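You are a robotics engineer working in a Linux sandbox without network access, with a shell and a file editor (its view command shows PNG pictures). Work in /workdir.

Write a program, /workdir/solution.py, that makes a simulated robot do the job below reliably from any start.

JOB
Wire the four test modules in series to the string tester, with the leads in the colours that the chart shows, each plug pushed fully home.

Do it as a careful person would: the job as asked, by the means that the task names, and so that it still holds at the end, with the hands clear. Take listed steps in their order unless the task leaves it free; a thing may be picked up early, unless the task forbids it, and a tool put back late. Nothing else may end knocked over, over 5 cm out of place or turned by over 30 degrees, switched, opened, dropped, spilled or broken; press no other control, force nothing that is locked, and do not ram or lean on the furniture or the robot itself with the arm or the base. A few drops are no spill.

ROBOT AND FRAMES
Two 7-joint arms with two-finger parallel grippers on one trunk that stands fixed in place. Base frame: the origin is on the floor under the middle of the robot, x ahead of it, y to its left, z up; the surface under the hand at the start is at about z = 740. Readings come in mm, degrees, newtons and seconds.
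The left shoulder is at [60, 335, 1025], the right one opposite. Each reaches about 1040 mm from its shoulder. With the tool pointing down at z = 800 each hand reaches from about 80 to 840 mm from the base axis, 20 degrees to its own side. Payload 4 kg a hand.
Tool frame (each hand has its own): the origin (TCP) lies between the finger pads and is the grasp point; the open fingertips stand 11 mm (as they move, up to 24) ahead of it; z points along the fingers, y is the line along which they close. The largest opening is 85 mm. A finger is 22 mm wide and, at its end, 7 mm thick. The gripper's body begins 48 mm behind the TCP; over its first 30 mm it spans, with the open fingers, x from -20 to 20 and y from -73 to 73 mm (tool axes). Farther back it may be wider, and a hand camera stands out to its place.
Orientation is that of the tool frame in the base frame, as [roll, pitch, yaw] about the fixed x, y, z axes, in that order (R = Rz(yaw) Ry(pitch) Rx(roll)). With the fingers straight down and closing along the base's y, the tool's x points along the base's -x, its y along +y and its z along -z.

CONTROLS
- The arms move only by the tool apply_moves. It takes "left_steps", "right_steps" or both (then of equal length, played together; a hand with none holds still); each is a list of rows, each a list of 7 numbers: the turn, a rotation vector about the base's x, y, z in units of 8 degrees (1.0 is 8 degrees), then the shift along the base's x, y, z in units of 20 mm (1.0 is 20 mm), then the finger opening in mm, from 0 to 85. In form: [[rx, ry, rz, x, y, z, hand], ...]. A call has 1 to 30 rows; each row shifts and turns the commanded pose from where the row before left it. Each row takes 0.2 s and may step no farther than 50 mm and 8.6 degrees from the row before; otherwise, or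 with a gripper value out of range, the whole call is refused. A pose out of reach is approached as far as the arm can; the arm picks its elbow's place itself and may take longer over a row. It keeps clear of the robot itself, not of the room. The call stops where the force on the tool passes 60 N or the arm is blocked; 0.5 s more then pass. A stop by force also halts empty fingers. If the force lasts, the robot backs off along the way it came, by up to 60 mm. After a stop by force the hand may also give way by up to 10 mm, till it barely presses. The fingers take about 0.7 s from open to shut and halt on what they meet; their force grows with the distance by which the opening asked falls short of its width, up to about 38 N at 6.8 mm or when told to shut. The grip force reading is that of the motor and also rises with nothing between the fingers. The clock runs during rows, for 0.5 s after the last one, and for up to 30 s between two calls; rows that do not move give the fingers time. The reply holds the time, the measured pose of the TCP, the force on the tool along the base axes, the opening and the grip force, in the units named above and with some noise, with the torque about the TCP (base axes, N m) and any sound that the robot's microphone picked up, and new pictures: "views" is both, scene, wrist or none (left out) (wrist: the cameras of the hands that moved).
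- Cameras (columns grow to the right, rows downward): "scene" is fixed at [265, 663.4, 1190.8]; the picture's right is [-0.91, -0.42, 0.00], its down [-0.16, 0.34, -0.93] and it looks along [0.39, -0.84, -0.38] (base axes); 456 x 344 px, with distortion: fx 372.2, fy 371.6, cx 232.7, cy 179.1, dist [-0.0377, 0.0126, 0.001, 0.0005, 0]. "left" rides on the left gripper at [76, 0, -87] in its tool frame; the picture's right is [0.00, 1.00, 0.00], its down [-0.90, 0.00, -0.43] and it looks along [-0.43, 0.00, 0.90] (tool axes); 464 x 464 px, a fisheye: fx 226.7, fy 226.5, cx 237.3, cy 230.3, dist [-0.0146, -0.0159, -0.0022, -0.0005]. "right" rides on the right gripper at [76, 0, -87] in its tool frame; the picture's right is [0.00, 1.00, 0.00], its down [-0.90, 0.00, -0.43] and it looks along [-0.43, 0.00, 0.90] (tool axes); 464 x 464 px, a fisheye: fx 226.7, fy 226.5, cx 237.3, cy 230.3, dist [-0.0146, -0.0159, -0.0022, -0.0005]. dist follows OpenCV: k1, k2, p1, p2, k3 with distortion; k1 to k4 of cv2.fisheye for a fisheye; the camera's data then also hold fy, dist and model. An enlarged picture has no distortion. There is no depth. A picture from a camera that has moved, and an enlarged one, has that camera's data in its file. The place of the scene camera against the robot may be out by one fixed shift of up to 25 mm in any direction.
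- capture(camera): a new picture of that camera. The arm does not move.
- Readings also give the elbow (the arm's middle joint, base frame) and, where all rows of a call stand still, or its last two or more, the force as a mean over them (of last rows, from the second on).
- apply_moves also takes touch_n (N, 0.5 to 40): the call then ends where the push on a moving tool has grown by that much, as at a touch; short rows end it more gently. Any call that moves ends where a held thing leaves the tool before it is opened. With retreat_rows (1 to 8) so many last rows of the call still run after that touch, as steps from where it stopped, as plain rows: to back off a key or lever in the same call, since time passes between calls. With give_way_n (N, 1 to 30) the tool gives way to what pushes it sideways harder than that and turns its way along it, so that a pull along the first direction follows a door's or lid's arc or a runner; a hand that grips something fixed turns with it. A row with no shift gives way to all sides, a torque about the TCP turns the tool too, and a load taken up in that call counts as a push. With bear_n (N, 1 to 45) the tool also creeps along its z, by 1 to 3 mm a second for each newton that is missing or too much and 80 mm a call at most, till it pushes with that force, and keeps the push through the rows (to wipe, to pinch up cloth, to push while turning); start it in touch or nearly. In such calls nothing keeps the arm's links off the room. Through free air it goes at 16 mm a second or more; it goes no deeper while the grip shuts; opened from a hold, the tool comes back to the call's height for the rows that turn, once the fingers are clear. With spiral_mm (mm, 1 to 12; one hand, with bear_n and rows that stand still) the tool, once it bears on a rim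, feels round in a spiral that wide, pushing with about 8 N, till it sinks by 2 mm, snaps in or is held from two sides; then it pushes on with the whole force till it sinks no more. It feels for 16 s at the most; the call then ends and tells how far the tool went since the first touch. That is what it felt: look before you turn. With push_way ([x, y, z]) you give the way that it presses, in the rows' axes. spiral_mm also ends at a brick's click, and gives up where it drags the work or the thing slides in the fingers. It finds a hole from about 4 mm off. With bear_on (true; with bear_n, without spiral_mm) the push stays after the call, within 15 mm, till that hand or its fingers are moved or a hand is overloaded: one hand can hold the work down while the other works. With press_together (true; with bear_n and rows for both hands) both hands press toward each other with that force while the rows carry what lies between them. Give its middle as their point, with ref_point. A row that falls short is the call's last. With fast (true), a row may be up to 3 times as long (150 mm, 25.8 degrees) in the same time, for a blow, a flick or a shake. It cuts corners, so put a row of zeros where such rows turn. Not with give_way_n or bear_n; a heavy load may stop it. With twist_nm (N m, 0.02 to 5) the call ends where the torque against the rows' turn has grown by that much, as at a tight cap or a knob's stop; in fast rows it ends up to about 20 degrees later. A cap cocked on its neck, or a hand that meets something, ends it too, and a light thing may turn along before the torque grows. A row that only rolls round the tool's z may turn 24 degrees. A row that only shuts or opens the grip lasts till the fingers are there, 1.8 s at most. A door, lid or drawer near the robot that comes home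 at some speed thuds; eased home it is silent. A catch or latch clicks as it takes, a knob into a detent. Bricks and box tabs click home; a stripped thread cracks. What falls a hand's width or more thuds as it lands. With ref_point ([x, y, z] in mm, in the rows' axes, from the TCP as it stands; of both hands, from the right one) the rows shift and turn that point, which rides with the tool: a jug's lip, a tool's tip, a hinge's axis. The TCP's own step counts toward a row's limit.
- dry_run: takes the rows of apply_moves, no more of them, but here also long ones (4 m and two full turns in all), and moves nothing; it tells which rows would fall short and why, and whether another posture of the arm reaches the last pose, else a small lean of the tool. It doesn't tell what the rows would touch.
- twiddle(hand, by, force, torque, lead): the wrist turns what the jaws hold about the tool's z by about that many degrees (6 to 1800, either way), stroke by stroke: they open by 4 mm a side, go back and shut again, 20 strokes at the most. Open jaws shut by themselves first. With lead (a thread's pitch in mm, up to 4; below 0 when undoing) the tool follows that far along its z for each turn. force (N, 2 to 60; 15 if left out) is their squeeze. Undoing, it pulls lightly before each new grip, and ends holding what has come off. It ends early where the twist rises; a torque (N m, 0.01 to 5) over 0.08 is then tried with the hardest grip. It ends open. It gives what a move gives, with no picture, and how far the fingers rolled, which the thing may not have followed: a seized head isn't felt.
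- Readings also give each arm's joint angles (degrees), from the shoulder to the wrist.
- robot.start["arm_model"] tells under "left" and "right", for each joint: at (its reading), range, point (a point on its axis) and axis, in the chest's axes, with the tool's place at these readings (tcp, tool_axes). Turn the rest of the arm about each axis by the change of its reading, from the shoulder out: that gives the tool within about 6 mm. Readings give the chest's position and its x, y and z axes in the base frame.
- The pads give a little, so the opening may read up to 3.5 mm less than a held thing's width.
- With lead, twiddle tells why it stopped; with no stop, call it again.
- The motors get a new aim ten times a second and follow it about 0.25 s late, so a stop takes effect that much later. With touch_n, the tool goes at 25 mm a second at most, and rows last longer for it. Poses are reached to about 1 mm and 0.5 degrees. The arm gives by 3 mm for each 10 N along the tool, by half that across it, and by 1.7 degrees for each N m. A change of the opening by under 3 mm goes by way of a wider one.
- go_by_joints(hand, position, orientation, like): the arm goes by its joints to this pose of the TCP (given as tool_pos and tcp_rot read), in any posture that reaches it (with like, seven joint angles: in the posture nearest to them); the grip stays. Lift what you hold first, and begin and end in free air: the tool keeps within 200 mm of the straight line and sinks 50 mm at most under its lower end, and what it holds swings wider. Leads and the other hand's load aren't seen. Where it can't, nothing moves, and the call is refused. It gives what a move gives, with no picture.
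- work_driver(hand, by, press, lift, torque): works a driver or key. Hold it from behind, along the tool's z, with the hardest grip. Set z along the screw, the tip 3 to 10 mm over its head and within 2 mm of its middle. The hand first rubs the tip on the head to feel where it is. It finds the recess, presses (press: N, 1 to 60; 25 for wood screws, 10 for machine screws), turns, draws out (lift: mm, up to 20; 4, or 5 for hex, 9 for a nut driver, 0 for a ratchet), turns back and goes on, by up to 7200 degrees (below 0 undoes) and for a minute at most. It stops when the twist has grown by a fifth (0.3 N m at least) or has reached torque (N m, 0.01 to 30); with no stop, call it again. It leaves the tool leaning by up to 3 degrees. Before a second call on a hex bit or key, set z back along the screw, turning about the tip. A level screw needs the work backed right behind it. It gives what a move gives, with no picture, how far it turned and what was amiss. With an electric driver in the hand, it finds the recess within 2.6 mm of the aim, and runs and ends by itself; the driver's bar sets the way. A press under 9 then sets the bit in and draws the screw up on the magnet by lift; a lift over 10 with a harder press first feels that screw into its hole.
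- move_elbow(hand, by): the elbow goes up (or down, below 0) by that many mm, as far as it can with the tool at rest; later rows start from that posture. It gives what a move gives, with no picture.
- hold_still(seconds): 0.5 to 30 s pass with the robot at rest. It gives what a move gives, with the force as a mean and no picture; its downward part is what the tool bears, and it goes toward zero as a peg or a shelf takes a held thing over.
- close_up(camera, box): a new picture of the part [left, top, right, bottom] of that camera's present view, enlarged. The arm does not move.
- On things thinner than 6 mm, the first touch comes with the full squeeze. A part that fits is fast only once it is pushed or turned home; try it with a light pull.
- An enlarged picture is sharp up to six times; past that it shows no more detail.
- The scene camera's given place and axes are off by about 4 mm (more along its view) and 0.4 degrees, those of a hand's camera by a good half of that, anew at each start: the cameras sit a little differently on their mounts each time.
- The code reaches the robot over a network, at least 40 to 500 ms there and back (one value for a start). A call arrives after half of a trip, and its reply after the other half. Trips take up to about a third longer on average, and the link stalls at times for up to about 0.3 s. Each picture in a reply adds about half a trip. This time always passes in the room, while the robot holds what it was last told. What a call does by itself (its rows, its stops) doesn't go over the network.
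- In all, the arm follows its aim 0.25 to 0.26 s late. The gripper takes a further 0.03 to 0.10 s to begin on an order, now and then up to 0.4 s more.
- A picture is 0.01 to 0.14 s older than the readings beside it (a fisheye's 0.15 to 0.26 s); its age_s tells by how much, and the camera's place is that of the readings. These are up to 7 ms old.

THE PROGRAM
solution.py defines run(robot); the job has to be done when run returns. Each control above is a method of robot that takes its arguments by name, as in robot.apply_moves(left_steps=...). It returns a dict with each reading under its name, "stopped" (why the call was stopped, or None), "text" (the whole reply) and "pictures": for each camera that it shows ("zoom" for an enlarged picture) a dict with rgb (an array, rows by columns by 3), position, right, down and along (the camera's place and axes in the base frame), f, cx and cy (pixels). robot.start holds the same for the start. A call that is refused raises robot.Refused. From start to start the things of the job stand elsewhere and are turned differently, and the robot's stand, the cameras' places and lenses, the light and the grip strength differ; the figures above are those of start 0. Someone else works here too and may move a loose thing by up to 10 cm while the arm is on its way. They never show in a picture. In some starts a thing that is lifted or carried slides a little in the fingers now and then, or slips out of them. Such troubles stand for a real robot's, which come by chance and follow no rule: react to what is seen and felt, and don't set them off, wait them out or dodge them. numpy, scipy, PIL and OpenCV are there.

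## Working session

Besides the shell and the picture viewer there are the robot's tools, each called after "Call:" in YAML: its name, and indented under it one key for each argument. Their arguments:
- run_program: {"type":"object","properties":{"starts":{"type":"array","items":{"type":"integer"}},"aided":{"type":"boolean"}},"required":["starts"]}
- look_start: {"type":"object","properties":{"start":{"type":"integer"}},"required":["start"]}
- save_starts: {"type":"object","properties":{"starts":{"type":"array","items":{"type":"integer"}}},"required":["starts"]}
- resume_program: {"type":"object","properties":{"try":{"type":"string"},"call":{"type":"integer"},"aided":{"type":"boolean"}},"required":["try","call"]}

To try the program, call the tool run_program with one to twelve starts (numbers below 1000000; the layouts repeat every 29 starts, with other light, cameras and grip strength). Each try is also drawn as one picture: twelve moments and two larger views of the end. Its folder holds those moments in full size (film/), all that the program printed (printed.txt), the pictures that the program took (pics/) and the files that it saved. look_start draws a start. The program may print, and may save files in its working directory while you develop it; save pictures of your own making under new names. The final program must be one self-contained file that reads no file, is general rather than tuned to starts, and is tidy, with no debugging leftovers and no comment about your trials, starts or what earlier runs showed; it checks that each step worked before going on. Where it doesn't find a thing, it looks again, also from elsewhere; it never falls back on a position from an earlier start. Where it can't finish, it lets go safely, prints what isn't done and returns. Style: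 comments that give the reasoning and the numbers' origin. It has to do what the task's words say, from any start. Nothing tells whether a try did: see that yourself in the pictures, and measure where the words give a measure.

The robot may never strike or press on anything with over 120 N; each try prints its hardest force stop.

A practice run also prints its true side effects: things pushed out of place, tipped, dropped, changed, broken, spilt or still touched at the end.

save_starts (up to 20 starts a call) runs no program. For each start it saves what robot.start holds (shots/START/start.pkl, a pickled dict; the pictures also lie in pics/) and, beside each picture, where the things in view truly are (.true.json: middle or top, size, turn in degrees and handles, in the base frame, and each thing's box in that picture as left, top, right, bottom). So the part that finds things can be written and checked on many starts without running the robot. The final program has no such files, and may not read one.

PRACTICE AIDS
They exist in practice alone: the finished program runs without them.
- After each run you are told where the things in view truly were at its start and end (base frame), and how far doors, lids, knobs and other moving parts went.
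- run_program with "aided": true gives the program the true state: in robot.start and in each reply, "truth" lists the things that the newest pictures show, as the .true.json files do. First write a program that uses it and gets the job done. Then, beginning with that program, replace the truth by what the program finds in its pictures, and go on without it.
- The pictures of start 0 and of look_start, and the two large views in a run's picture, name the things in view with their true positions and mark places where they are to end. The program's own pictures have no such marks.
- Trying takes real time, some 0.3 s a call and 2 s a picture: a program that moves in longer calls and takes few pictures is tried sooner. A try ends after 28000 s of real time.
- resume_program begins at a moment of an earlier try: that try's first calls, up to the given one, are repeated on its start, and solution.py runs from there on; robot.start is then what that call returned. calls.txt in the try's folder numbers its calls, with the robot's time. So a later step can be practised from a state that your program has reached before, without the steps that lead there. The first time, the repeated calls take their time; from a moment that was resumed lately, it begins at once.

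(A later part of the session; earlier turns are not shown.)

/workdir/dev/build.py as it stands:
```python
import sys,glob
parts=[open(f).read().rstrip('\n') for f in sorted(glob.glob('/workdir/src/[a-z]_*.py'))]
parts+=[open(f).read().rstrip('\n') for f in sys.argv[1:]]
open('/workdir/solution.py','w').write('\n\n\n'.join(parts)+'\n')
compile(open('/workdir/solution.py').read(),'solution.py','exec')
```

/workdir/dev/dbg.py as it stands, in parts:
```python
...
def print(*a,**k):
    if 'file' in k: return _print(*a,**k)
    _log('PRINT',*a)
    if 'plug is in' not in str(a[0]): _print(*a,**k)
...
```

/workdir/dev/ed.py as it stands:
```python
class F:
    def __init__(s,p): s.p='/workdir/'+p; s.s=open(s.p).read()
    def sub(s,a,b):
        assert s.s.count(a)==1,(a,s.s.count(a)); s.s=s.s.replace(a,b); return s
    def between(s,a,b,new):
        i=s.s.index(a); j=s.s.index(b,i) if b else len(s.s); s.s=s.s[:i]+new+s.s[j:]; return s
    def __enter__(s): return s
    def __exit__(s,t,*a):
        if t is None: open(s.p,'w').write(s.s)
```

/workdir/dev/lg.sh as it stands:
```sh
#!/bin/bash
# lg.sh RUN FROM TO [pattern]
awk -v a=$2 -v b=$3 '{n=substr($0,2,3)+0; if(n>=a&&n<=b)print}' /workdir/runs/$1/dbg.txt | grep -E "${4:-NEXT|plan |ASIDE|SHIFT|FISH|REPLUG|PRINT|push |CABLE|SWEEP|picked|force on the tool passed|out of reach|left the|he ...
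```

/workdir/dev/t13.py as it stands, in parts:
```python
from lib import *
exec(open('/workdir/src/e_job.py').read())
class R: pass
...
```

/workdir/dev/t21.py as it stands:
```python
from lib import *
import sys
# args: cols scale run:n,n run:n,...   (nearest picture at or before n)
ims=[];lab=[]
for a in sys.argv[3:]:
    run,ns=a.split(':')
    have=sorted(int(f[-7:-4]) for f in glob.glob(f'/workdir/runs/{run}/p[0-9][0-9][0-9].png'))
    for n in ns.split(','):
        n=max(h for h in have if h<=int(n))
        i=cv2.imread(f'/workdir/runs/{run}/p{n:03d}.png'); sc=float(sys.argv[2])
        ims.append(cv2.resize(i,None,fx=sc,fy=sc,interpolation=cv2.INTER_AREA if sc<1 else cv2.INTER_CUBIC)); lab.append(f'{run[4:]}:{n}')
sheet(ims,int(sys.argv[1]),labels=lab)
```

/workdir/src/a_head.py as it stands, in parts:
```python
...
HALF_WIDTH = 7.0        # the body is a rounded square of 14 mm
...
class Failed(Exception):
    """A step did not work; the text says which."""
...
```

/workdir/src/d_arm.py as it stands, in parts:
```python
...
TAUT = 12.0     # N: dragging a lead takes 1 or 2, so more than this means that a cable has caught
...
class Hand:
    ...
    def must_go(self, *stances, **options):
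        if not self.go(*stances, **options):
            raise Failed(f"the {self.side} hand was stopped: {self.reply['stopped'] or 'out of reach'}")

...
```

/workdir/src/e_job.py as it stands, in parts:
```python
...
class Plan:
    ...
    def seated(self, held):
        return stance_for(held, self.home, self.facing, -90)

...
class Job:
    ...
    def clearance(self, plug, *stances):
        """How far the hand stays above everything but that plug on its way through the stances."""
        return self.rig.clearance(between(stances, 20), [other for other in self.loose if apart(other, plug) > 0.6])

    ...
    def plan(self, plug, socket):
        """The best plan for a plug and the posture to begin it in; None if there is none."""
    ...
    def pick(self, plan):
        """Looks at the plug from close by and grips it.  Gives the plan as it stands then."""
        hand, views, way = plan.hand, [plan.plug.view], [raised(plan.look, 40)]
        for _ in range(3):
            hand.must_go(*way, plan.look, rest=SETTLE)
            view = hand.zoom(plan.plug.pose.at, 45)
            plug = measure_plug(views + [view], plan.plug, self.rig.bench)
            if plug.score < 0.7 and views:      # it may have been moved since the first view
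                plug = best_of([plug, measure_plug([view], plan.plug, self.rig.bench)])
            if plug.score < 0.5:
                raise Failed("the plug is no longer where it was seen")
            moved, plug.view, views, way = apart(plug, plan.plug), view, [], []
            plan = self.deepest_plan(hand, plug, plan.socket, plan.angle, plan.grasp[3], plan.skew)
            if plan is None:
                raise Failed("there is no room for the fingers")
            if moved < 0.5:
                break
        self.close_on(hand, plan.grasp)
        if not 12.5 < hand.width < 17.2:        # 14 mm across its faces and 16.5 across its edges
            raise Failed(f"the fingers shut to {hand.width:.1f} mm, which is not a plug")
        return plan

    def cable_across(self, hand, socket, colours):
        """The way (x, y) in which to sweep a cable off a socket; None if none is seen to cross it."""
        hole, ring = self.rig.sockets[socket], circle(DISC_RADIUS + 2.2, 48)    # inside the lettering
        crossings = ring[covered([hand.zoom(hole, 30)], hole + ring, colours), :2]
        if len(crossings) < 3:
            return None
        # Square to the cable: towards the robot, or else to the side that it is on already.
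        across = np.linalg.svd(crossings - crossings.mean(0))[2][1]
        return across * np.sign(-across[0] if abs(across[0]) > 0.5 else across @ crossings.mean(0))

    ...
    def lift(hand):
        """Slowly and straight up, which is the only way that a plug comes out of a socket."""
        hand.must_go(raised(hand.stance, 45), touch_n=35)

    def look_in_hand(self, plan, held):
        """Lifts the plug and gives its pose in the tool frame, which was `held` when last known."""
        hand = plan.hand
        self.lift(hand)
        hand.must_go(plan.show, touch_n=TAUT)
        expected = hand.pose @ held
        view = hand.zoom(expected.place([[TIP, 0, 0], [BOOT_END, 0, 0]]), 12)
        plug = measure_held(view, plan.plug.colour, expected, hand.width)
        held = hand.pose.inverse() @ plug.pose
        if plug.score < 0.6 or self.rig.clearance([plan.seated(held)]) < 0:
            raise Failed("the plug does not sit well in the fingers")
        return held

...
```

```bash
cd /workdir; cp -r src dev/src_v4; W=150 dev/lg.sh 023_start46 0 999 "NEXT|ASIDE|PRINT|push |SWEEP|passed|out of reach|left the|heard: [^s]|INSP|REPL|FISH" | sed 's/ err\[[^]]*\]//g' | cut -c1-120; grep -h margin runs/023_*/dbg.txt | grep -oE "\(1, [^)]*\)" | sed 's/np.float64(//' | sort | uniq -c | head -5
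```

```text
[ 28] NEXT blue[650.6 142.3 746.9] b99 p0 s0.85 module 3 - clutter 0.00 swept 0.0
[ 43]   push True off [ 0.11 -0.08 -1.16] F [0.8, -1.0, 0.6] w 14.2 SNAP
[ 50] NEXT blue[619.1  88.8 746.9] b113 p0 s0.91 module 2 + clutter 0.07 swept 0.0
[ 64]   push True off [ 1.64 -0.56 -1.27] F [1.6, 0.6, 0.7] w 15.6 SNAP
[ 71] NEXT red[ 572.6 -126.8  746.9] b-118 p0 s1.02 tester + clutter 0.03 swept 0.0
[ 86]   SWEEP [-1.   0.1]
[ 94]   push True off [ 0.76  0.72 -0.29] F [0.0, -0.3, 0.3] w 13.7 SNAP
[101] NEXT red[ 531.3 -101.5  746.9] b-131 p0 s1.03 module 4 + clutter 0.00 swept 0.0
[116]   push True off [ 1.19 -0.2  -0.54] F [-0.5, 0.5, 1.3] w 15.5 SNAP
[123] NEXT blue[ 667.1 -292.9  746.9] b-64 p0 s0.97 module 3 + clutter 0.00 swept 0.0
[138]   push True off [ 0.12 -0.11 -0.02] F [0.5, 0.8, 1.3] w 14.1 SNAP
[144] NEXT blue[ 629.6 -309.9  746.9] b-90 p0 s0.93 module 4 - clutter 0.00 swept 0.0
[159]   push True off [ 0.51  0.26 -0.45] F [1.3, -0.1, 0.1] w 13.9 SNAP
[165] NEXT blue[642.3 415.  746.9] b85 p0 s0.89 module 2 - clutter 0.05 swept 0.0
[179]    >> apply_moves stopped in row 3 (left hand): the held thing left the tool
[179]   push False off [-1.25 -0.05 -6.34] F [-1.4, -0.9, 0.7] w 0.0 
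[189] PRINT Trying again: the plug does not sit well in the fingers
[196] NEXT black[577.7 281.8 746.9] b83 p0 s0.86 tester - clutter 0.00 swept 0.0
[210]   SWEEP [-0.8  0.6]
[217]   SWEEP [-0.8  0.6]
[225]   push True off [ 1.36  0.14 -1.81] F [-1.1, -0.6, 1.4] w 14.0 SNAP
[233] NEXT black[534.4 285.1 746.9] b119 p0 s0.90 module 1 - clutter 0.00 swept 0.0
[246]   push True off [ 0.06  0.19 -0.4 ] F [0.6, 0.1, 0.1] w 14.1 SNAP
[253] NEXT blue[617.9 379.1 746.9] b119 p0 s0.97 module 2 - clutter 0.00 swept 0.0
[266]   SWEEP [-0.6  0.8]
[273]   SWEEP [-0.7  0.7]
[280]   SWEEP [-0.7  0.7]
[288]   push False off [ 1.61  0.33 -0.36] F [-0.7, 0.6, 1.8] w 13.8 
[294]   SWEEP [-1  0]
[301]   SWEEP [-0.8  0.6]
[308]   SWEEP [-0.8  0.6]
[316]   push True off [ 0.42  0.09 -1.36] F [0.0, 0.7, 1.4] w 13.8 SNAP
[322]    >> apply_moves heard: pop
[327]   SWEEP [0 1]
[334]   SWEEP [-0.8  0.7]
[341]   SWEEP [-0.8  0.7]
[347]   push True off [ 0.53  0.02 -0.69] F [0.4, -0.9, 1.4] w 14.0 SNAP
[351]    >> apply_moves left hand out of reach, approached as far as the arm can: row 4 (row 4: joint 4 at its end (1 is
[355] NEXT blue[803.8 265.9 746.9] b122 p-0 s0.86 module 1 + clutter 0.56 swept 0.0
[359] PRINT Trying again: the plug is no longer where it was seen
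[364] NEXT blue[782.6 266.4 778.9] b128 p10 s0.80 module 1 + clutter 0.71 swept 0.0
[368]   ASIDE blue[783.9 266.2 777.2] b127 p8 s0.87 -> None
[372]    >> apply_moves heard: pop
[373]    >> apply_moves heard: thud | stopped in row 11 (left hand): the held thing left the tool
[380] PRINT Trying again: the plug does not sit well in the fingers
[387] NEXT blue[549.5 226.7 746.9] b-108 p0 s0.87 module 2 - clutter 0.00 swept 0.0
[394] PRINT Trying again: the fingers came down on something
[400] NEXT blue[781.6 260.9 764. ] b140 p42 s0.55 module 2 - clutter 0.63 swept 0.0
[413]   push False off [0.35 0.26 1.92] F [-0.6, 0.0, 0.7] w 14.1 
[419]   SWEEP [-1  0]
[427]   push True off [ 0.61  0.1  -1.53] F [-0.5, 0.5, 0.4] w 14.1 SNAP
[434] NEXT blue[794.1 206.9 747.4] b-62 p0 s0.55 module 1 + clutter 0.88 swept 0.0
[438] PRINT Trying again: the plug is no longer where it was seen
[443] NEXT blue[780.1 265.6 761.8] b-5 p-50 s0.62 module 1 + clutter 0.33 swept 0.0
[447] PRINT Trying again: the plug is no longer where it was seen
[452] NEXT blue[789.8 259.1 747.4] b104 p0 s0.68 module 1 + clutter 0.51 swept 0.0
[456]   ASIDE blue[786.4 258.3 754.5] b92 p-24 s0.73 -> None
[460]    >> apply_moves heard: pop
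[468]   push False off [ 1.94 -0.41  2.68] F [-5.9, 4.4, 8.8] w 14.0 
[474]   SWEEP [-1  0]
[481]   SWEEP [-0.7  0.8]
[488]   SWEEP [-0.6  0.8]
[495]   push False off [1.26 0.03 2.54] F [-0.5, 0.5, 1.5] w 14.0 
[501]   SWEEP [0 1]
[508]   SWEEP [-0.6  0.8]
[515]   SWEEP [-0.6  0.8]
[523]   push False off [18.68 -1.53 -9.43] F [-0.4, 0.8, 2.7] w 14.0 
[529]   SWEEP [ 0 -1]
[536]   SWEEP [-0.6  0.8]
[545] PRINT Trying again: the plug does not sit well in the fingers
[550] NEXT blue[605.9  62.4 746.9] b-71 p0 s0.89 module 2 - clutter 0.05 swept 0.0
[564]   SWEEP [-0.6  0.8]
[571]   SWEEP [-0.6  0.8]
[578]   SWEEP [-0.6  0.8]
[584]   push False off [-0.19 -0.62 -0.48] F [0.2, -0.5, 9.7] w 13.8 
[590]   SWEEP [-1  0]
[597]   SWEEP [-0.6  0.8]
[604]   SWEEP [-0.6  0.8]
[612]   push True off [ 1.69  0.11 -2.3 ] F [0.1, -0.5, -0.6] w 13.8 SNAP
[619] NEXT blue[656.8 199.5 746.9] b44 p0 s0.87 module 1 + clutter 0.21 swept 0.0
[634]   push False off [1.33 1.13 1.38] F [-0.1, -0.5, 2.3] w 15.5 
[640]   SWEEP [-1  0]
[648]   push False off [0.43 0.57 1.89] F [0.9, -0.6, 0.8] w 15.3 
[654]   SWEEP [0 1]
[662]   push True off [ 0.81  0.73 -0.47] F [0.3, 0.0, 0.7] w 14.3 SNAP
[695] INSPECT True
      1 (1, 1.8)
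      1 (1, 3.5)
      3 (1, 3.9)
      3 (1, 4.2)
      3 (1, 4.8)
```

```bash
cd /workdir; grep -vE "survey" runs/023_start46/dbg.txt | awk '{n=substr($0,2,3)+0; if(n>=165&&n<=192)print}' | sed 's/; the commanded.*//; s/ *[0-9]*s *[0-9]*r\]/]/' | cut -c1-230; cd dev; python3 t21.py 4 0.75 023_start46:167,176,187,207,263,320,358,433
```

```text
[165] NEXT blue[642.3 415.  746.9] b85 p0 s0.89 err[ 2.3  2.  -0.1] module 2 - clutter 0.05 swept 0.0
[166]   measure 1 blue[641.4 413.  746.9] b85 p-0 s1.00 err[ 1.4  0.  -0.1]
[166]   plan module 2 - left 66 0 [641. 403. 768. 265.  24.] 
[169]   measure 2 blue[640.4 409.2 753.9] b85 p-10 s0.74 err[ 0.4 -3.8  6.9]
[172]   picked w 12.9 err [-0.74 -0.89 -0.06] (66, 4.5)
[175]   held [ 2.27 -0.28 -3.33] [ 0.   -4.7  -0.18] blue[641.7 230.3 833.8] b179 p-50 s0.82 err[-0.3  0.3  3.8]
[179]    >> apply_moves stopped in row 3 (left hand): the held thing left the tool
[179]    bear from [747.97 225.3  778.77]
[179]   push False off [-1.25 -0.05 -6.34] tilt [0.11 0.25] F [-1.4, -0.9, 0.7] w 0.0 
[182]   held [-0.21  0.13  5.87] [  0.04 -23.08  -0.18] blue[640.5 226.2 833.9] b180 p-27 s0.04 err[-107.5   51.2   43.9]
[186]   proud module 2 - None [[773.0, 217.0, 787.0]]
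[189]   proud module 2 - None [[773.0, 217.0, 787.0]]
[189] PRINT Trying again: the plug does not sit well in the fingers
```

View /workdir/view/a.png

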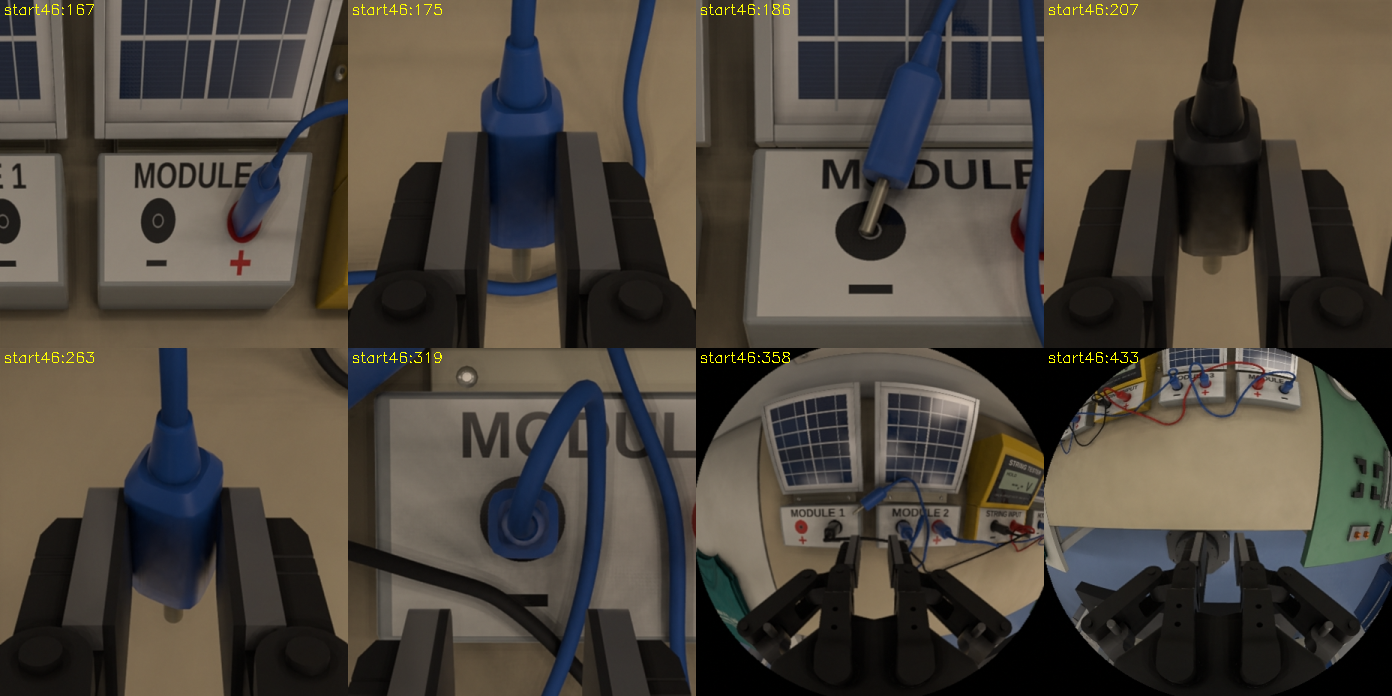

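```bash
cd /workdir; grep -h "picked w" runs/01[1-9]*/dbg.txt runs/02*/dbg.txt | awk '{for(i=1;i<=NF;i++) if($i=="w") print $(i+1)}' | sort -n | uniq -c | awk '{printf "%s:%s ",$2,$1}'; echo; python3 - <<'E'
import re,glob,numpy as np
rows=[]
for f in sorted(glob.glob('runs/019*/dbg.txt')+glob.glob('runs/023*/dbg.txt')):
    L=open(f).readlines()
    for i,l in enumerate(L):
        if 'picked' in l:
            j=i-1
            while 'measure' not in L[j]: j-=1
            m=re.search(r'measure (\d) .* p(\S+) s(\S+) err\[(.*)\]',L[j])
            e=np.array(m[4].split(),float)
            if float(m[3])<0.86 or np.linalg.norm(e)>2.5 or abs(float(m[2]))>2: print(f[5:16],L[j][1:4],m[1],'p',m[2],'s',m[3],e,re.search(r'w \S+',l)[0])
            rows.append(float(m[3]))
print(len(rows))
H=[]
for f in sorted(glob.glob('runs/019*/dbg.txt')+glob.glob('runs/023*/dbg.txt')):
    for l in open(f):
        m=re.search(r'held .* p(\S+) s(\S+) err\[(.*)\]',l)
        if m:
            e=np.array(m[3].split(),float); H.append(float(m[1]))
            if float(m[2])<0.85 or np.linalg.norm(e)>3: print('held',f[5:16],l[1:4],m[1],m[2],e)
print(np.percentile(H,[0,1,5,50,95,99,100]))
E
```

```text
12.9:1 13.6:4 13.7:9 13.8:20 13.9:50 14.0:47 14.1:52 14.2:28 14.3:9 14.4:2 15.0:1 15.1:1 15.3:1 15.4:3 15.5:5 15.6:11 15.7:14 15.8:4 15.9:4 16.0:1 16.1:1 16.2:2 16.4:1 16.5:1 16.6:2 16.7:1 16.8:2 
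019_start30 200 2 p 1 s 0.81 [0.  0.2 5. ] w 14.2
019_start30 237 2 p -0 s 0.85 [0.2 1.1 1.1] w 13.9
019_start33  72 2 p -0 s 0.84 [-0.4 -0.2  0.6] w 14.2
019_start33 226 2 p -0 s 0.85 [-0.2  0.2  0.9] w 13.6
019_start37 223 2 p 0 s 0.88 [ 0.9 -0.8 -2.7] w 14.1
019_start39  33 2 p -0 s 0.85 [ 0.6 -0.4  0.7] w 14.0
019_start40  72 2 p 0 s 0.81 [-1.2  0.6 -0.7] w 14.1
019_start40 283 2 p -5 s 0.87 [0.7 1.6 3. ] w 14.0
019_start42 110 2 p -0 s 0.83 [-0.7 -0.4  0.7] w 14.2
019_start42 152 2 p -4 s 0.83 [0.2 0.9 2.4] w 13.8
019_start42 337 2 p 0 s 0.75 [-1.  -0.2  0.9] w 14.1
019_start44  55 2 p 0 s 0.76 [-0.6  0.1  0.4] w 14.2
023_start33 205 2 p -5 s 0.84 [0.4 0.2 1.5] w 14.0
023_start45  91 2 p 0 s 0.75 [ 0.3 -1.   0.1] w 14.2
023_start46 169 2 p -10 s 0.74 [ 0.4 -3.8  6.9] w 12.9
023_start46 201 2 p -0 s 0.80 [0.7 0.1 0.5] w 14.0
023_start46 404 2 p 0 s 0.85 [ 0.  -0.4 -2.7] w 14.1
023_start46 555 2 p 0 s 0.70 [-0.5  0.2  0.4] w 13.8
023_start46 624 2 p -0 s 0.84 [0.6 0.9 0.6] w 16.0
023_start47 200 2 p -0 s 0.79 [-0.4  0.5  0.6] w 14.3
023_start48  27 2 p 0 s 0.79 [ 0.   0.6 -0.1] w 14.0
023_start50 119 2 p -0 s 0.85 [-0.4 -0.3  0.7] w 14.1
023_start50 153 2 p -0 s 0.83 [-0.2  0.4  0. ] w 14.1
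023_start50 242 2 p -3 s 0.71 [-0.3 -0.2  1. ] w 15.3
160
held 019_start30  77 -55 0.77 [-0.   0.3 -0.6]
held 019_start30 304 -86 0.82 [-0.7  0.6 -0.5]
held 019_start30 310 -86 0.81 [-0.9 -0.  -0.2]
held 019_start33 118 -55 0.66 [0.  0.1 0.9]
held 019_start33 138 -54 0.77 [ 0.4  0.4 -1.4]
held 019_start40 288 -54 0.80 [ 0.1 -0.9  1.4]
held 019_start44  78 -53 0.79 [-0.2 -0.2 -1.8]
held 019_start44 117 -56 0.67 [ 1.3  0.8 -0.1]
held 023_start33 133 -56 0.80 [-0.3 -0.2  0.7]
held 023_start33 155 -55 0.81 [-0.5  0.3  0.4]
held 023_start45  38 -55 0.78 [-0.2  0.2  0.5]
held 023_start45  79 -55 0.83 [-0.3 -0.4  0.4]
held 023_start45 159 -53 0.71 [-0.5 -0.2 -4.7]
held 023_start45 195 -55 0.73 [-0.6 -0.1 -0.7]
held 023_start46  83 -56 0.81 [-0.4  0.5  0.5]
held 023_start46 175 -50 0.82 [-0.3  0.3  3.8]
held 023_start46 182 -27 0.04 [-107.5   51.2   43.9]
held 023_start46 213 -65 0.84 [-0.2 -0.5  0.6]
held 023_start46 304 -85 0.86 [-3.1  0.3 -1.6]
held 023_start46 311 -79 0.65 [ 0.3  0.1 -1.6]
held 023_start46 324 -79 0.65 [-0.3  0.2 -1.2]
held 023_start46 330 -79 0.64 [-0.4 -0.  -0.6]
held 023_start46 337 -75 0.69 [-0.2  0.4 -0.1]
held 023_start46 344 -70 0.69 [-0.   0.6 -1.2]
held 023_start46 376 -55 0.00 [-105.3   50.5   43.9]
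held 023_start46 422 -58 0.83 [-0.4 -0.1 -1.6]
held 023_start46 484 -67 0.80 [-0.6  0.3 -2.4]
held 023_start46 491 -74 0.67 [-0.6  0.8 -1.1]
held 023_start46 498 -70 0.78 [-0.6  0.4 -1.7]
held 023_start46 504 -71 0.82 [-0.8  0.8 -0.5]
held 023_start46 511 -86 0.83 [ 3.6  0.9 -1.6]
held 023_start46 518 -86 0.86 [ 3.1 -0.2 -1.6]
held 023_start46 526 -81 0.70 [ 9.3  0.4 -8.5]
held 023_start46 532 -79 0.71 [14.9 -0.1 -9. ]
held 023_start46 539 -79 0.60 [13.8 -0.1 -9.2]
held 023_start46 574 -60 0.84 [-0.4 -0.1 -2.8]
held 023_start46 581 -63 0.76 [-0.7 -0.3 -2.4]
held 023_start46 587 -64 0.84 [-0.2 -0.6 -2.7]
held 023_start46 593 -71 0.80 [ 0.1 -1.  -3.5]
held 023_start46 600 -76 0.80 [-0.9  0.4 -2.8]
held 023_start46 643 -65 0.84 [-0.7  0.2  0.1]
held 023_start46 651 -66 0.77 [-1.3  0.2  1.2]
held 023_start47 234 -66 0.84 [-0.4  0.2 -0.1]
held 023_start49  77 -55 0.70 [-0.4 -0.4  0.8]
held 023_start49 120 -54 0.72 [-0.4 -0.  -0.4]
held 023_start50  62 -55 0.81 [-1.   0.5  1.6]
held 023_start50 138 -65 0.84 [0.2 0.7 1. ]
[-86. -86. -79. -55. -52. -50. -27.]
```

```bash
cd /workdir/dev; python3 - <<'E'
from ed import F
with F('src/e_job.py') as f:
    f.sub('''            if plug.score < 0.7 and views:      # it may have been moved since the first view
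''','''            if plug.score < 0.88 and views:     # the two views disagree: it may have been moved
''')
    f.sub("if not 12.5 < hand.width < 17.2:        # 14 mm across its faces and 16.5 across its edges",
          "if not 13.2 < hand.width < 17.2:        # 14 mm across its faces and 16.5 across its edges")
    f.sub('''        return across * np.sign(-across[0] if abs(across[0]) > 0.5 else across @ crossings.mean(0))''',
'''        off = across @ crossings.mean(0)
        if abs(off) > HALF_WIDTH + 3.5:     # it passes outside the plug's corners
            return None
        return across * np.sign(-across[0] if abs(across[0]) > 0.5 else off)''')
    f.sub('''        self.lift(hand)
        hand.must_go(plan.show, touch_n=TAUT)
''','''        self.lift(hand)
        if hand.width < 8:
            raise Failed("the plug has slipped out")
        hand.must_go(plan.show, touch_n=TAUT)
''')
    f.sub('''        if plug.score < 0.6 or self.rig.clearance([plan.seated(held)]) < 0:''','''        tipped = held.axes[:, 0] @ plan.held.axes[:, 0] < np.cos(np.radians(20))
        if plug.score < 0.6 or tipped or self.rig.clearance([plan.seated(held)]) < 0:''')
E
cd ..; python3 dev/build.py dev/dbg.py
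```

```text
(no output)
```

Call:
run_program:
  starts: [51,52,53,54,55,56,57,31]
  aided: true

```text
start 51: the program ran to its end; ended at 653 s after 323 calls; force stops 0; side effects: none; picture: runs/024_start51/film.png
truly, at the start (base frame, mm): black tester lead middle [522.0, 42.0, 743.0]; black banana plug middle [531.0, 186.0, 747.0], turned 23.0 degrees; black banana plug middle [572.0, 178.0, 747.0], turned -99.0 degrees; red tester lead middle [584.0, -218.0, 746.0]; red banana plug middle [544.0, -353.0, 747.0], turned 16.0 degrees; red banana plug middle [586.0, -361.0, 747.0], turned 10.0 degrees; blue link lead middle [567.0, 189.0, 743.0]; blue banana plug middle [521.0, 302.0, 747.0], turned 139.0 degrees; blue banana plug middle [562.0, 311.0, 747.0], turned 143.0 degrees; blue link lead middle [675.0, -112.0, 743.0]; blue banana plug middle [619.0, -3.0, 747.0], turned 161.0 degrees; blue banana plug middle [659.0, 9.0, 747.0], turned 155.0 degrees; blue link lead middle [561.0, -139.0, 743.0]; blue banana plug middle [603.0, -253.0, 747.0], turned -168.0 degrees; blue banana plug middle [639.0, -232.0, 747.0], turned -174.0 degrees
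truly, at the end (base frame, mm): black tester lead middle [729.0, 113.0, 794.0]; black banana plug middle [748.0, 265.0, 790.0], turned 1.0 degrees; black banana plug middle [748.0, 20.0, 790.0], turned 0.0 degrees; red tester lead middle [725.0, -118.0, 793.0]; red banana plug middle [748.0, -275.0, 790.0], turned 90.0 degrees; red banana plug middle [748.0, -30.0, 790.0], turned 180.0 degrees; blue link lead middle [734.0, 212.0, 803.0]; blue banana plug middle [748.0, 315.0, 790.0], turned 66.0 degrees; blue banana plug middle [748.0, 175.0, 789.0], turned 0.0 degrees; blue link lead middle [741.0, -19.0, 813.0]; blue banana plug middle [748.0, 125.0, 790.0], turned 21.0 degrees; blue banana plug middle [748.0, -135.0, 790.0], turned -2.0 degrees; blue link lead middle [735.0, -223.0, 808.0]; blue banana plug middle [748.0, -325.0, 790.0], turned 91.0 degrees; blue banana plug middle [748.0, -185.0, 790.0], turned -180.0 degrees; corner cap middle [567.0, -550.0, 747.0], turned 4.0 degrees
real 1046

start 52: the program ran to its end; ended at 660 s after 309 calls; force stops 0; side effects: none; picture: runs/024_start52/film.png
truly, at the start (base frame, mm): black tester lead middle [512.0, 54.0, 743.0]; black banana plug middle [504.0, 192.0, 747.0], turned 52.0 degrees; black banana plug middle [546.0, 196.0, 747.0], turned 55.0 degrees; red tester lead middle [517.0, -234.0, 743.0]; red banana plug middle [497.0, -377.0, 747.0], turned 141.0 degrees; red banana plug middle [539.0, -377.0, 747.0], turned 41.0 degrees; blue link lead middle [577.0, 216.0, 743.0]; blue banana plug middle [509.0, 318.0, 747.0], turned 157.0 degrees; blue banana plug middle [548.0, 333.0, 747.0], turned 156.0 degrees; blue link lead middle [600.0, -139.0, 744.0]; blue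 banana plug middle [537.0, -36.0, 747.0], turned 32.0 degrees; blue banana plug middle [576.0, -18.0, 747.0], turned 61.0 degrees; blue link lead middle [624.0, -223.0, 744.0]; blue banana plug middle [595.0, -341.0, 747.0], turned 13.0 degrees; blue banana plug middle [638.0, -344.0, 747.0], turned 17.0 degrees
truly, at the end (base frame, mm): black tester lead middle [678.0, 117.0, 801.0]; black banana plug middle [698.0, 265.0, 790.0], turned 1.0 degrees; black banana plug middle [698.0, 21.0, 790.0], turned -1.0 degrees; red tester lead middle [691.0, -120.0, 813.0]; red banana plug middle [698.0, -30.0, 790.0], turned 178.0 degrees; red banana plug middle [698.0, -275.0, 790.0], turned -154.0 degrees; blue link lead middle [687.0, 211.0, 800.0]; blue banana plug middle [698.0, 315.0, 790.0], turned 86.0 degrees; blue banana plug middle [698.0, 175.0, 790.0], turned 1.0 degrees; blue link lead middle [690.0, -22.0, 809.0]; blue banana plug middle [698.0, 125.0, 790.0], turned 75.0 degrees; blue banana plug middle [698.0, -135.0, 790.0], turned 2.0 degrees; blue link lead middle [685.0, -214.0, 800.0]; blue banana plug middle [698.0, -325.0, 790.0], turned 178.0 degrees; blue banana plug middle [698.0, -184.0, 790.0], turned -178.0 degrees; corner cap middle [517.0, -550.0, 747.0], turned 4.0 degrees
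Trying again: the plug does not sit well in the fingers
real 935

start 53: the program ran to its end; ended at 861 s after 405 calls; force stops 0; side effects: none; picture: runs/024_start53/film.png
truly, at the start (base frame, mm): black tester lead middle [514.0, 59.0, 743.0]; black banana plug middle [500.0, 202.0, 747.0], turned 39.0 degrees; black banana plug middle [542.0, 200.0, 747.0], turned 132.0 degrees; red tester lead middle [591.0, -49.0, 743.0]; red banana plug middle [547.0, -168.0, 747.0], turned 1.0 degrees; red banana plug middle [581.0, -192.0, 747.0], turned 124.0 degrees; blue link lead middle [628.0, 112.0, 743.0]; blue banana plug middle [622.0, 216.0, 747.0], turned 153.0 degrees; blue banana plug middle [664.0, 214.0, 747.0], turned 39.0 degrees; blue link lead middle [685.0, -68.0, 743.0]; blue banana plug middle [628.0, 31.0, 747.0], turned 174.0 degrees; blue banana plug middle [662.0, 55.0, 747.0], turned 180.0 degrees; blue link lead middle [596.0, -223.0, 743.0]; blue banana plug middle [563.0, -340.0, 747.0], turned 67.0 degrees; blue banana plug middle [602.0, -325.0, 747.0], turned 174.0 degrees
truly, at the end (base frame, mm): black tester lead middle [731.0, 119.0, 802.0]; black banana plug middle [748.0, 265.0, 790.0], turned 0.0 degrees; black banana plug middle [748.0, 20.0, 790.0], turned 0.0 degrees; red tester lead middle [732.0, -130.0, 800.0]; red banana plug middle [748.0, -275.0, 790.0], turned 180.0 degrees; red banana plug middle [748.0, -30.0, 790.0], turned -178.0 degrees; blue link lead middle [753.0, 201.0, 839.0]; blue banana plug middle [748.0, 315.0, 790.0], turned 1.0 degrees; blue banana plug middle [748.0, 175.0, 790.0], turned 1.0 degrees; blue link lead middle [742.0, -25.0, 816.0]; blue banana plug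 middle [748.0, -135.0, 790.0], turned 0.0 degrees; blue banana plug middle [748.0, 125.0, 790.0], turned -91.0 degrees; blue link lead middle [749.0, -250.0, 813.0]; blue banana plug middle [748.0, -325.0, 790.0], turned 178.0 degrees; blue banana plug middle [748.0, -185.0, 790.0], turned 90.0 degrees; corner cap middle [567.0, -550.0, 747.0], turned 4.0 degrees
aside
Trying again: the plug does not go home
real 1323

start 54: the program ran to its end; ended at 1102 s after 499 calls; force stops 0; side effects: none; picture: runs/024_start54/film.png
truly, at the start (base frame, mm): black tester lead middle [507.0, 54.0, 743.0]; black banana plug middle [544.0, 193.0, 747.0], turned 16.0 degrees; black banana plug middle [583.0, 177.0, 747.0], turned 18.0 degrees; red tester lead middle [570.0, -115.0, 743.0]; red banana plug middle [518.0, -249.0, 747.0], turned 36.0 degrees; red banana plug middle [557.0, -258.0, 747.0], turned 126.0 degrees; blue link lead middle [623.0, 167.0, 743.0]; blue banana plug middle [559.0, 273.0, 747.0], turned 157.0 degrees; blue banana plug middle [600.0, 282.0, 747.0], turned 149.0 degrees; blue link lead middle [599.0, -218.0, 744.0]; blue banana plug middle [567.0, -98.0, 747.0], turned -93.0 degrees; blue banana plug middle [627.0, -97.0, 747.0], turned 33.0 degrees; blue link lead middle [631.0, -165.0, 747.0]; blue banana plug middle [638.0, -286.0, 747.0], turned -173.0 degrees; blue banana plug middle [679.0, -275.0, 747.0], turned 177.0 degrees
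truly, at the end (base frame, mm): black tester lead middle [729.0, 65.0, 795.0]; black banana plug middle [748.0, 215.0, 790.0], turned 1.0 degrees; black banana plug middle [748.0, -30.0, 790.0], turned 1.0 degrees; red tester lead middle [717.0, -172.0, 793.0]; red banana plug middle [748.0, -325.0, 790.0], turned -179.0 degrees; red banana plug middle [748.0, -80.0, 789.0], turned -160.0 degrees; blue link lead middle [729.0, 171.0, 806.0]; blue banana plug middle [748.0, 265.0, 789.0], turned 1.0 degrees; blue banana plug middle [748.0, 125.0, 790.0], turned 0.0 degrees; blue link lead middle [753.0, -37.0, 823.0]; blue banana plug middle [748.0, -185.0, 791.0], turned -179.0 degrees; blue banana plug middle [748.0, 75.0, 790.0], turned -3.0 degrees; blue link lead middle [746.0, -257.0, 810.0]; blue banana plug middle [748.0, -375.0, 790.0], turned 116.0 degrees; blue banana plug middle [748.0, -235.0, 790.0], turned -179.0 degrees; corner cap middle [567.0, -600.0, 747.0], turned 4.0 degrees
Trying again: the plug does not sit well in the fingers
Trying again: the plug does not go home
Trying again: the plug does not sit well in the fingers
Trying again: the fingers came down on something
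aside
Trying again: the plug does not sit well in the fingers
real 1502

start 55: the program ran to its end; ended at 703 s after 308 calls; force stops 0; side effects: none; picture: runs/024_start55/film.png
truly, at the start (base frame, mm): black tester lead middle [481.0, 173.0, 742.0]; black banana plug middle [536.0, 307.0, 747.0], turned -17.0 degrees; black banana plug middle [572.0, 285.0, 747.0], turned -16.0 degrees; red tester lead middle [594.0, -131.0, 743.0]; red banana plug middle [564.0, -273.0, 747.0], turned 136.0 degrees; red banana plug middle [606.0, -275.0, 747.0], turned 37.0 degrees; blue link lead middle [684.0, 164.0, 743.0]; blue banana plug middle [640.0, 275.0, 747.0], turned 157.0 degrees; blue banana plug middle [680.0, 287.0, 747.0], turned 151.0 degrees; blue link lead middle [671.0, -101.0, 743.0]; blue banana plug middle [604.0, -3.0, 747.0], turned 171.0 degrees; blue banana plug middle [640.0, 18.0, 747.0], turned 165.0 degrees; blue link lead middle [637.0, -256.0, 743.0]; blue banana plug middle [611.0, -377.0, 747.0], turned 140.0 degrees; blue banana plug middle [653.0, -376.0, 747.0], turned 139.0 degrees
truly, at the end (base frame, mm): black tester lead middle [729.0, 118.0, 800.0]; black banana plug middle [748.0, 265.0, 790.0], turned -1.0 degrees; black banana plug middle [748.0, 20.0, 790.0], turned -1.0 degrees; red tester lead middle [732.0, -119.0, 799.0]; red banana plug middle [748.0, -275.0, 790.0], turned -179.0 degrees; red banana plug middle [748.0, -30.0, 790.0], turned -179.0 degrees; blue link lead middle [741.0, 212.0, 808.0]; blue banana plug middle [748.0, 315.0, 790.0], turned 66.0 degrees; blue banana plug middle [748.0, 175.0, 790.0], turned -1.0 degrees; blue link lead middle [741.0, -29.0, 817.0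]; blue banana plug middle [748.0, 125.0, 790.0], turned 24.0 degrees; blue banana plug middle [748.0, -135.0, 790.0], turned -1.0 degrees; blue link lead middle [730.0, -222.0, 801.0]; blue banana plug middle [748.0, -325.0, 790.0], turned 178.0 degrees; blue banana plug middle [748.0, -185.0, 790.0], turned -180.0 degrees; corner cap middle [567.0, -550.0, 747.0], turned 4.0 degrees
aside
aside
real 902

start 56: the program ran to its end; ended at 560 s after 278 calls; force stops 0; side effects: none; picture: runs/024_start56/film.png
truly, at the start (base frame, mm): black tester lead middle [456.0, 118.0, 737.0]; black banana plug middle [528.0, 242.0, 747.0], turned -38.0 degrees; black banana plug middle [561.0, 216.0, 747.0], turned -38.0 degrees; red tester lead middle [532.0, -116.0, 743.0]; red banana plug middle [551.0, -259.0, 747.0], turned 156.0 degrees; red banana plug middle [592.0, -247.0, 747.0], turned 56.0 degrees; blue link lead middle [600.0, 94.0, 743.0]; blue banana plug middle [630.0, 212.0, 747.0], turned 116.0 degrees; blue banana plug middle [669.0, 195.0, 747.0], turned 108.0 degrees; blue link lead middle [640.0, -134.0, 744.0]; blue banana plug middle [602.0, -18.0, 747.0], turned 23.0 degrees; blue banana plug middle [644.0, -12.0, 747.0], turned 23.0 degrees; blue link lead middle [665.0, -256.0, 743.0]; blue banana plug middle [618.0, -369.0, 747.0], turned 127.0 degrees; blue banana plug middle [659.0, -378.0, 747.0], turned 122.0 degrees
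truly, at the end (base frame, mm): black tester lead middle [730.0, 69.0, 801.0]; black banana plug middle [748.0, 215.0, 790.0], turned 1.0 degrees; black banana plug middle [748.0, -30.0, 790.0], turned 3.0 degrees; red tester lead middle [732.0, -174.0, 804.0]; red banana plug middle [748.0, -325.0, 790.0], turned 179.0 degrees; red banana plug middle [748.0, -80.0, 790.0], turned 179.0 degrees; blue link lead middle [741.0, 162.0, 810.0]; blue banana plug middle [748.0, 265.0, 790.0], turned 65.0 degrees; blue banana plug middle [748.0, 125.0, 790.0], turned 1.0 degrees; blue link lead middle [748.0, -72.0, 813.0]; blue banana plug middle [748.0, 75.0, 790.0], turned 71.0 degrees; blue banana plug middle [748.0, -185.0, 790.0], turned -1.0 degrees; blue link lead middle [736.0, -268.0, 800.0]; blue banana plug middle [748.0, -375.0, 790.0], turned 158.0 degrees; blue banana plug middle [748.0, -235.0, 790.0], turned -179.0 degrees; corner cap middle [567.0, -600.0, 747.0], turned 4.0 degrees
real 716

start 57: the program ran to its end; ended at 570 s after 280 calls; force stops 0; side effects: none; picture: runs/024_start57/film.png
truly, at the start (base frame, mm): black tester lead middle [534.0, 179.0, 743.0]; black banana plug middle [531.0, 323.0, 747.0], turned 33.0 degrees; black banana plug middle [573.0, 318.0, 747.0], turned 131.0 degrees; red tester lead middle [594.0, -229.0, 743.0]; red banana plug middle [529.0, -358.0, 747.0], turned 115.0 degrees; red banana plug middle [569.0, -372.0, 747.0], turned 28.0 degrees; blue link lead middle [608.0, 157.0, 743.0]; blue banana plug middle [640.0, 275.0, 747.0], turned 118.0 degrees; blue banana plug middle [678.0, 258.0, 747.0], turned 51.0 degrees; blue link lead middle [671.0, -83.0, 743.0]; blue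 banana plug middle [607.0, 21.0, 747.0], turned 170.0 degrees; blue banana plug middle [646.0, 37.0, 747.0], turned 156.0 degrees; blue link lead middle [677.0, -168.0, 749.0]; blue banana plug middle [630.0, -274.0, 747.0], turned 154.0 degrees; blue banana plug middle [670.0, -287.0, 747.0], turned -16.0 degrees
truly, at the end (base frame, mm): black tester lead middle [728.0, 105.0, 803.0]; black banana plug middle [748.0, 265.0, 790.0], turned 2.0 degrees; black banana plug middle [748.0, 20.0, 790.0], turned 0.0 degrees; red tester lead middle [743.0, -124.0, 803.0]; red banana plug middle [748.0, -275.0, 790.0], turned 91.0 degrees; red banana plug middle [748.0, -30.0, 790.0], turned -180.0 degrees; blue link lead middle [738.0, 212.0, 803.0]; blue banana plug middle [748.0, 315.0, 789.0], turned 90.0 degrees; blue banana plug middle [748.0, 175.0, 790.0], turned 2.0 degrees; blue link lead middle [748.0, -22.0, 814.0]; blue banana plug middle [748.0, 125.0, 790.0], turned -1.0 degrees; blue banana plug middle [748.0, -135.0, 790.0], turned -1.0 degrees; blue link lead middle [758.0, -250.0, 900.0]; blue banana plug middle [748.0, -325.0, 790.0], turned 90.0 degrees; blue banana plug middle [748.0, -185.0, 790.0], turned 180.0 degrees; corner cap middle [567.0, -550.0, 747.0], turned 4.0 degrees
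real 741

start 31: the program ran to its end; ended at 688 s after 314 calls; force stops 0; side effects: none; picture: runs/024_start31/film.png
truly, at the start (base frame, mm): black tester lead middle [449.0, 53.0, 743.0]; black banana plug middle [458.0, 197.0, 747.0], turned 31.0 degrees; black banana plug middle [499.0, 189.0, 747.0], turned 121.0 degrees; red tester lead middle [454.0, -160.0, 743.0]; red banana plug middle [502.0, -297.0, 747.0], turned 169.0 degrees; red banana plug middle [529.0, -282.0, 747.0], turned 59.0 degrees; blue link lead middle [555.0, 82.0, 743.0]; blue banana plug middle [554.0, 204.0, 747.0], turned 131.0 degrees; blue banana plug middle [595.0, 197.0, 747.0], turned 123.0 degrees; blue link lead middle [594.0, -159.0, 744.0]; blue banana plug middle [517.0, -65.0, 747.0], turned -166.0 degrees; blue banana plug middle [551.0, -43.0, 747.0], turned -164.0 degrees; blue link lead middle [568.0, -238.0, 744.0]; blue banana plug middle [570.0, -365.0, 747.0], turned 40.0 degrees; blue banana plug middle [606.0, -347.0, 747.0], turned 19.0 degrees
truly, at the end (base frame, mm): black tester lead middle [669.0, 62.0, 799.0]; black banana plug middle [698.0, 215.0, 790.0], turned 2.0 degrees; black banana plug middle [698.0, -30.0, 790.0], turned 2.0 degrees; red tester lead middle [682.0, -188.0, 810.0]; red banana plug middle [698.0, -325.0, 790.0], turned -179.0 degrees; red banana plug middle [698.0, -80.0, 790.0], turned -180.0 degrees; blue link lead middle [691.0, 162.0, 810.0]; blue banana plug middle [698.0, 265.0, 790.0], turned 64.0 degrees; blue banana plug middle [698.0, 125.0, 790.0], turned 0.0 degrees; blue link lead middle [687.0, -86.0, 823.0]; blue banana plug middle [698.0, 75.0, 790.0], turned 85.0 degrees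; blue banana plug middle [698.0, -185.0, 790.0], turned 0.0 degrees; blue link lead middle [689.0, -239.0, 828.0]; blue banana plug middle [698.0, -374.0, 790.0], turned 180.0 degrees; blue banana plug middle [698.0, -235.0, 790.0], turned 167.0 degrees; corner cap middle [517.0, -600.0, 747.0], turned 4.0 degrees
aside
aside
real 872
```

```bash
cd /workdir; for s in 52 53 54; do echo == $s; W=170 dev/lg.sh 024_start$s 0 999 "ASIDE|PRINT|push False|passed|out of reach|left the|heard: [^s]|INSP|REPL|FISH|proud .*79[1-9]" | sed 's/ err\[[^]]*\]//g' | cut -c1-120; done; grep -B4 "does not sit" runs/024_start5[24]/dbg.txt | grep held | cut -c1-170
```

```text
== 52
[ 84]   push False off [-1.22 -0.23  2.98] F [0.1, 0.3, 0.2] w 14.1 
[ 99] PRINT Trying again: the plug does not sit well in the fingers
[296]   proud module 2 + 0.08266135400879193 [[698.0, 125.0, 790.0]]
[302] INSPECT True
== 53
[112]   ASIDE blue[679.6  45.8 747.2] b110 p0 s1.00 -> blue[626.5  -7.2 747.3] b0 p0 s0.00
[253]   push False off [-0.87 -0.01  2.21] F [-0.4, -0.5, 2.0] w 14.0 
[267]   push False off [-0.47 -0.09  1.89] F [1.4, 0.2, 3.0] w 14.0 
[280]   push False off [-0.96 -0.02  2.15] F [-0.5, 0.2, -0.2] w 14.0 
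[307]   push False off [-1.13 -0.11  2.68] F [0.1, 0.3, 0.9] w 14.0 
[316] PRINT Trying again: the plug does not go home
[337]   push False off [-1.45 -0.64  1.66] F [0.9, -0.2, 1.8] w 13.9 
[398] INSPECT True
== 54
[ 89]   proud module 2 - 0.5979600087260906 [[748.0, 125.0, 790.0]]
[173]   push False off [-0.04  0.25  0.23] F [0.2, -3.7, 9.7] w 13.8 
[188] PRINT Trying again: the plug does not sit well in the fingers
[258]   push False off [ 0.23 -0.87  0.18] F [12.7, 2.0, 5.9] w 13.9 
[272]   push False off [ 1.49 -0.25  1.06] F [0.2, -0.3, 1.6] w 13.9 
[286]   push False off [ 1.36 -0.32  2.04] F [0.2, -0.1, 1.6] w 13.9 
[300]   push False off [ 1.22 -0.28  3.38] F [-0.1, 1.8, 8.1] w 13.9 
[307] PRINT Trying again: the plug does not go home
[334]   push False off [ 0.59 -0.22  2.72] F [0.7, 1.2, 0.5] w 13.8 
[348]   push False off [-1.69 -0.9   1.44] F [11.4, 2.9, 5.3] w 13.8 
[357] PRINT Trying again: the plug does not sit well in the fingers
[388]   proud module 3 - 0.32883549539599244 [[748.0, -185.0, 791.0]]
[400] PRINT Trying again: the fingers came down on something
[420]   ASIDE blue[ 699.7 -117.5  747.8] b-25 p0 s0.82 -> blue[ 621.9 -195.3  746.8] b0 p0 s0.00
[443] PRINT Trying again: the plug does not sit well in the fingers
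[479]   proud module 3 - 0.6486087272868417 [[748.0, -185.0, 791.0]]
[492] INSPECT True
runs/024_start52/dbg.txt-[ 93   199s   261r]   held [-1.5   0.26  0.04] [-0.    4.64  0.21] red[595.3 -29.4 834.6] b180 p-61 s0.52 err[ 0.3 -0.4  1.6]
runs/024_start54/dbg.txt-[182   350s   480r]   held [-0.02  0.03 -1.33] [0.   9.59 0.23] blue[ 645.5 -185.5  832.7] b179 p-76 s0.88 err[ 0.5 -0.5 -0.3]
runs/024_start54/dbg.txt-[351   741s  1204r]   held [ 0.66 -0.03 -2.96] [-0.    9.44 -0.59] blue[ 638.  -189.2  820.3] b179 p-74 s1.00 err[ 0.  -0.2 -0.7]
runs/024_start54/dbg.txt-[436   949s  1393r]   held [-10.29   0.32   1.7 ] [  0.   -12.29  -0.92] blue[644.5  76.  842.6] b179 p-43 s1.00 err[-0.5  0.  -2.4]
```

```bash
cd /workdir; W=120 dev/lg.sh 024_start53 236 356 "NEXT|CABLE|SWEEP|push|PRINT" | sed 's/ err\[[^]]*\]//g'; cd dev; python3 t21.py 5 0.6 024_start53:240,263,291,303,313,319,324 024_start54:160,246,268,304,312,388,479,310
```

```text
[238]   SWEEP [0.3 1. ]
[242]   CABLE module 3 + [-0.59 -0.81]
[245]   SWEEP [-0.6 -0.8]
[249]   CABLE module 3 + [-0.99 -0.1 ]
[253]   push False off [-0.87 -0.01  2.21] F [-0.4, -0.5, 2.0] w 14.0 
[259]   SWEEP [-1  0]
[267]   push False off [-0.47 -0.09  1.89] F [1.4, 0.2, 3.0] w 14.0 
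[273]   SWEEP [0 1]
[280]   push False off [-0.96 -0.02  2.15] F [-0.5, 0.2, -0.2] w 14.0 
[286]   SWEEP [ 0 -1]
[290]   CABLE module 3 + [-0.5  -0.87]
[293]   SWEEP [-0.5 -0.9]
[297]   CABLE module 3 + [0.41 0.91]
[300]   SWEEP [0.4 0.9]
[304]   CABLE module 3 + [-0.56 -0.83]
[307]   push False off [-1.13 -0.11  2.68] F [0.1, 0.3, 0.9] w 14.0 
[316] PRINT Trying again: the plug does not go home
[322] NEXT blue[ 607.1 -296.1  747.3] b-52 p0 s0.98 module 3 + clutter 0.00 swept 0.0
[337]   push False off [-1.45 -0.64  1.66] F [0.9, -0.2, 1.8] w 13.9 
[343]   SWEEP [-1  0]
[351]   push True off [ 0.82 -0.14 -0.73] F [0.9, 0.5, 0.8] w 13.9 SNAP
```

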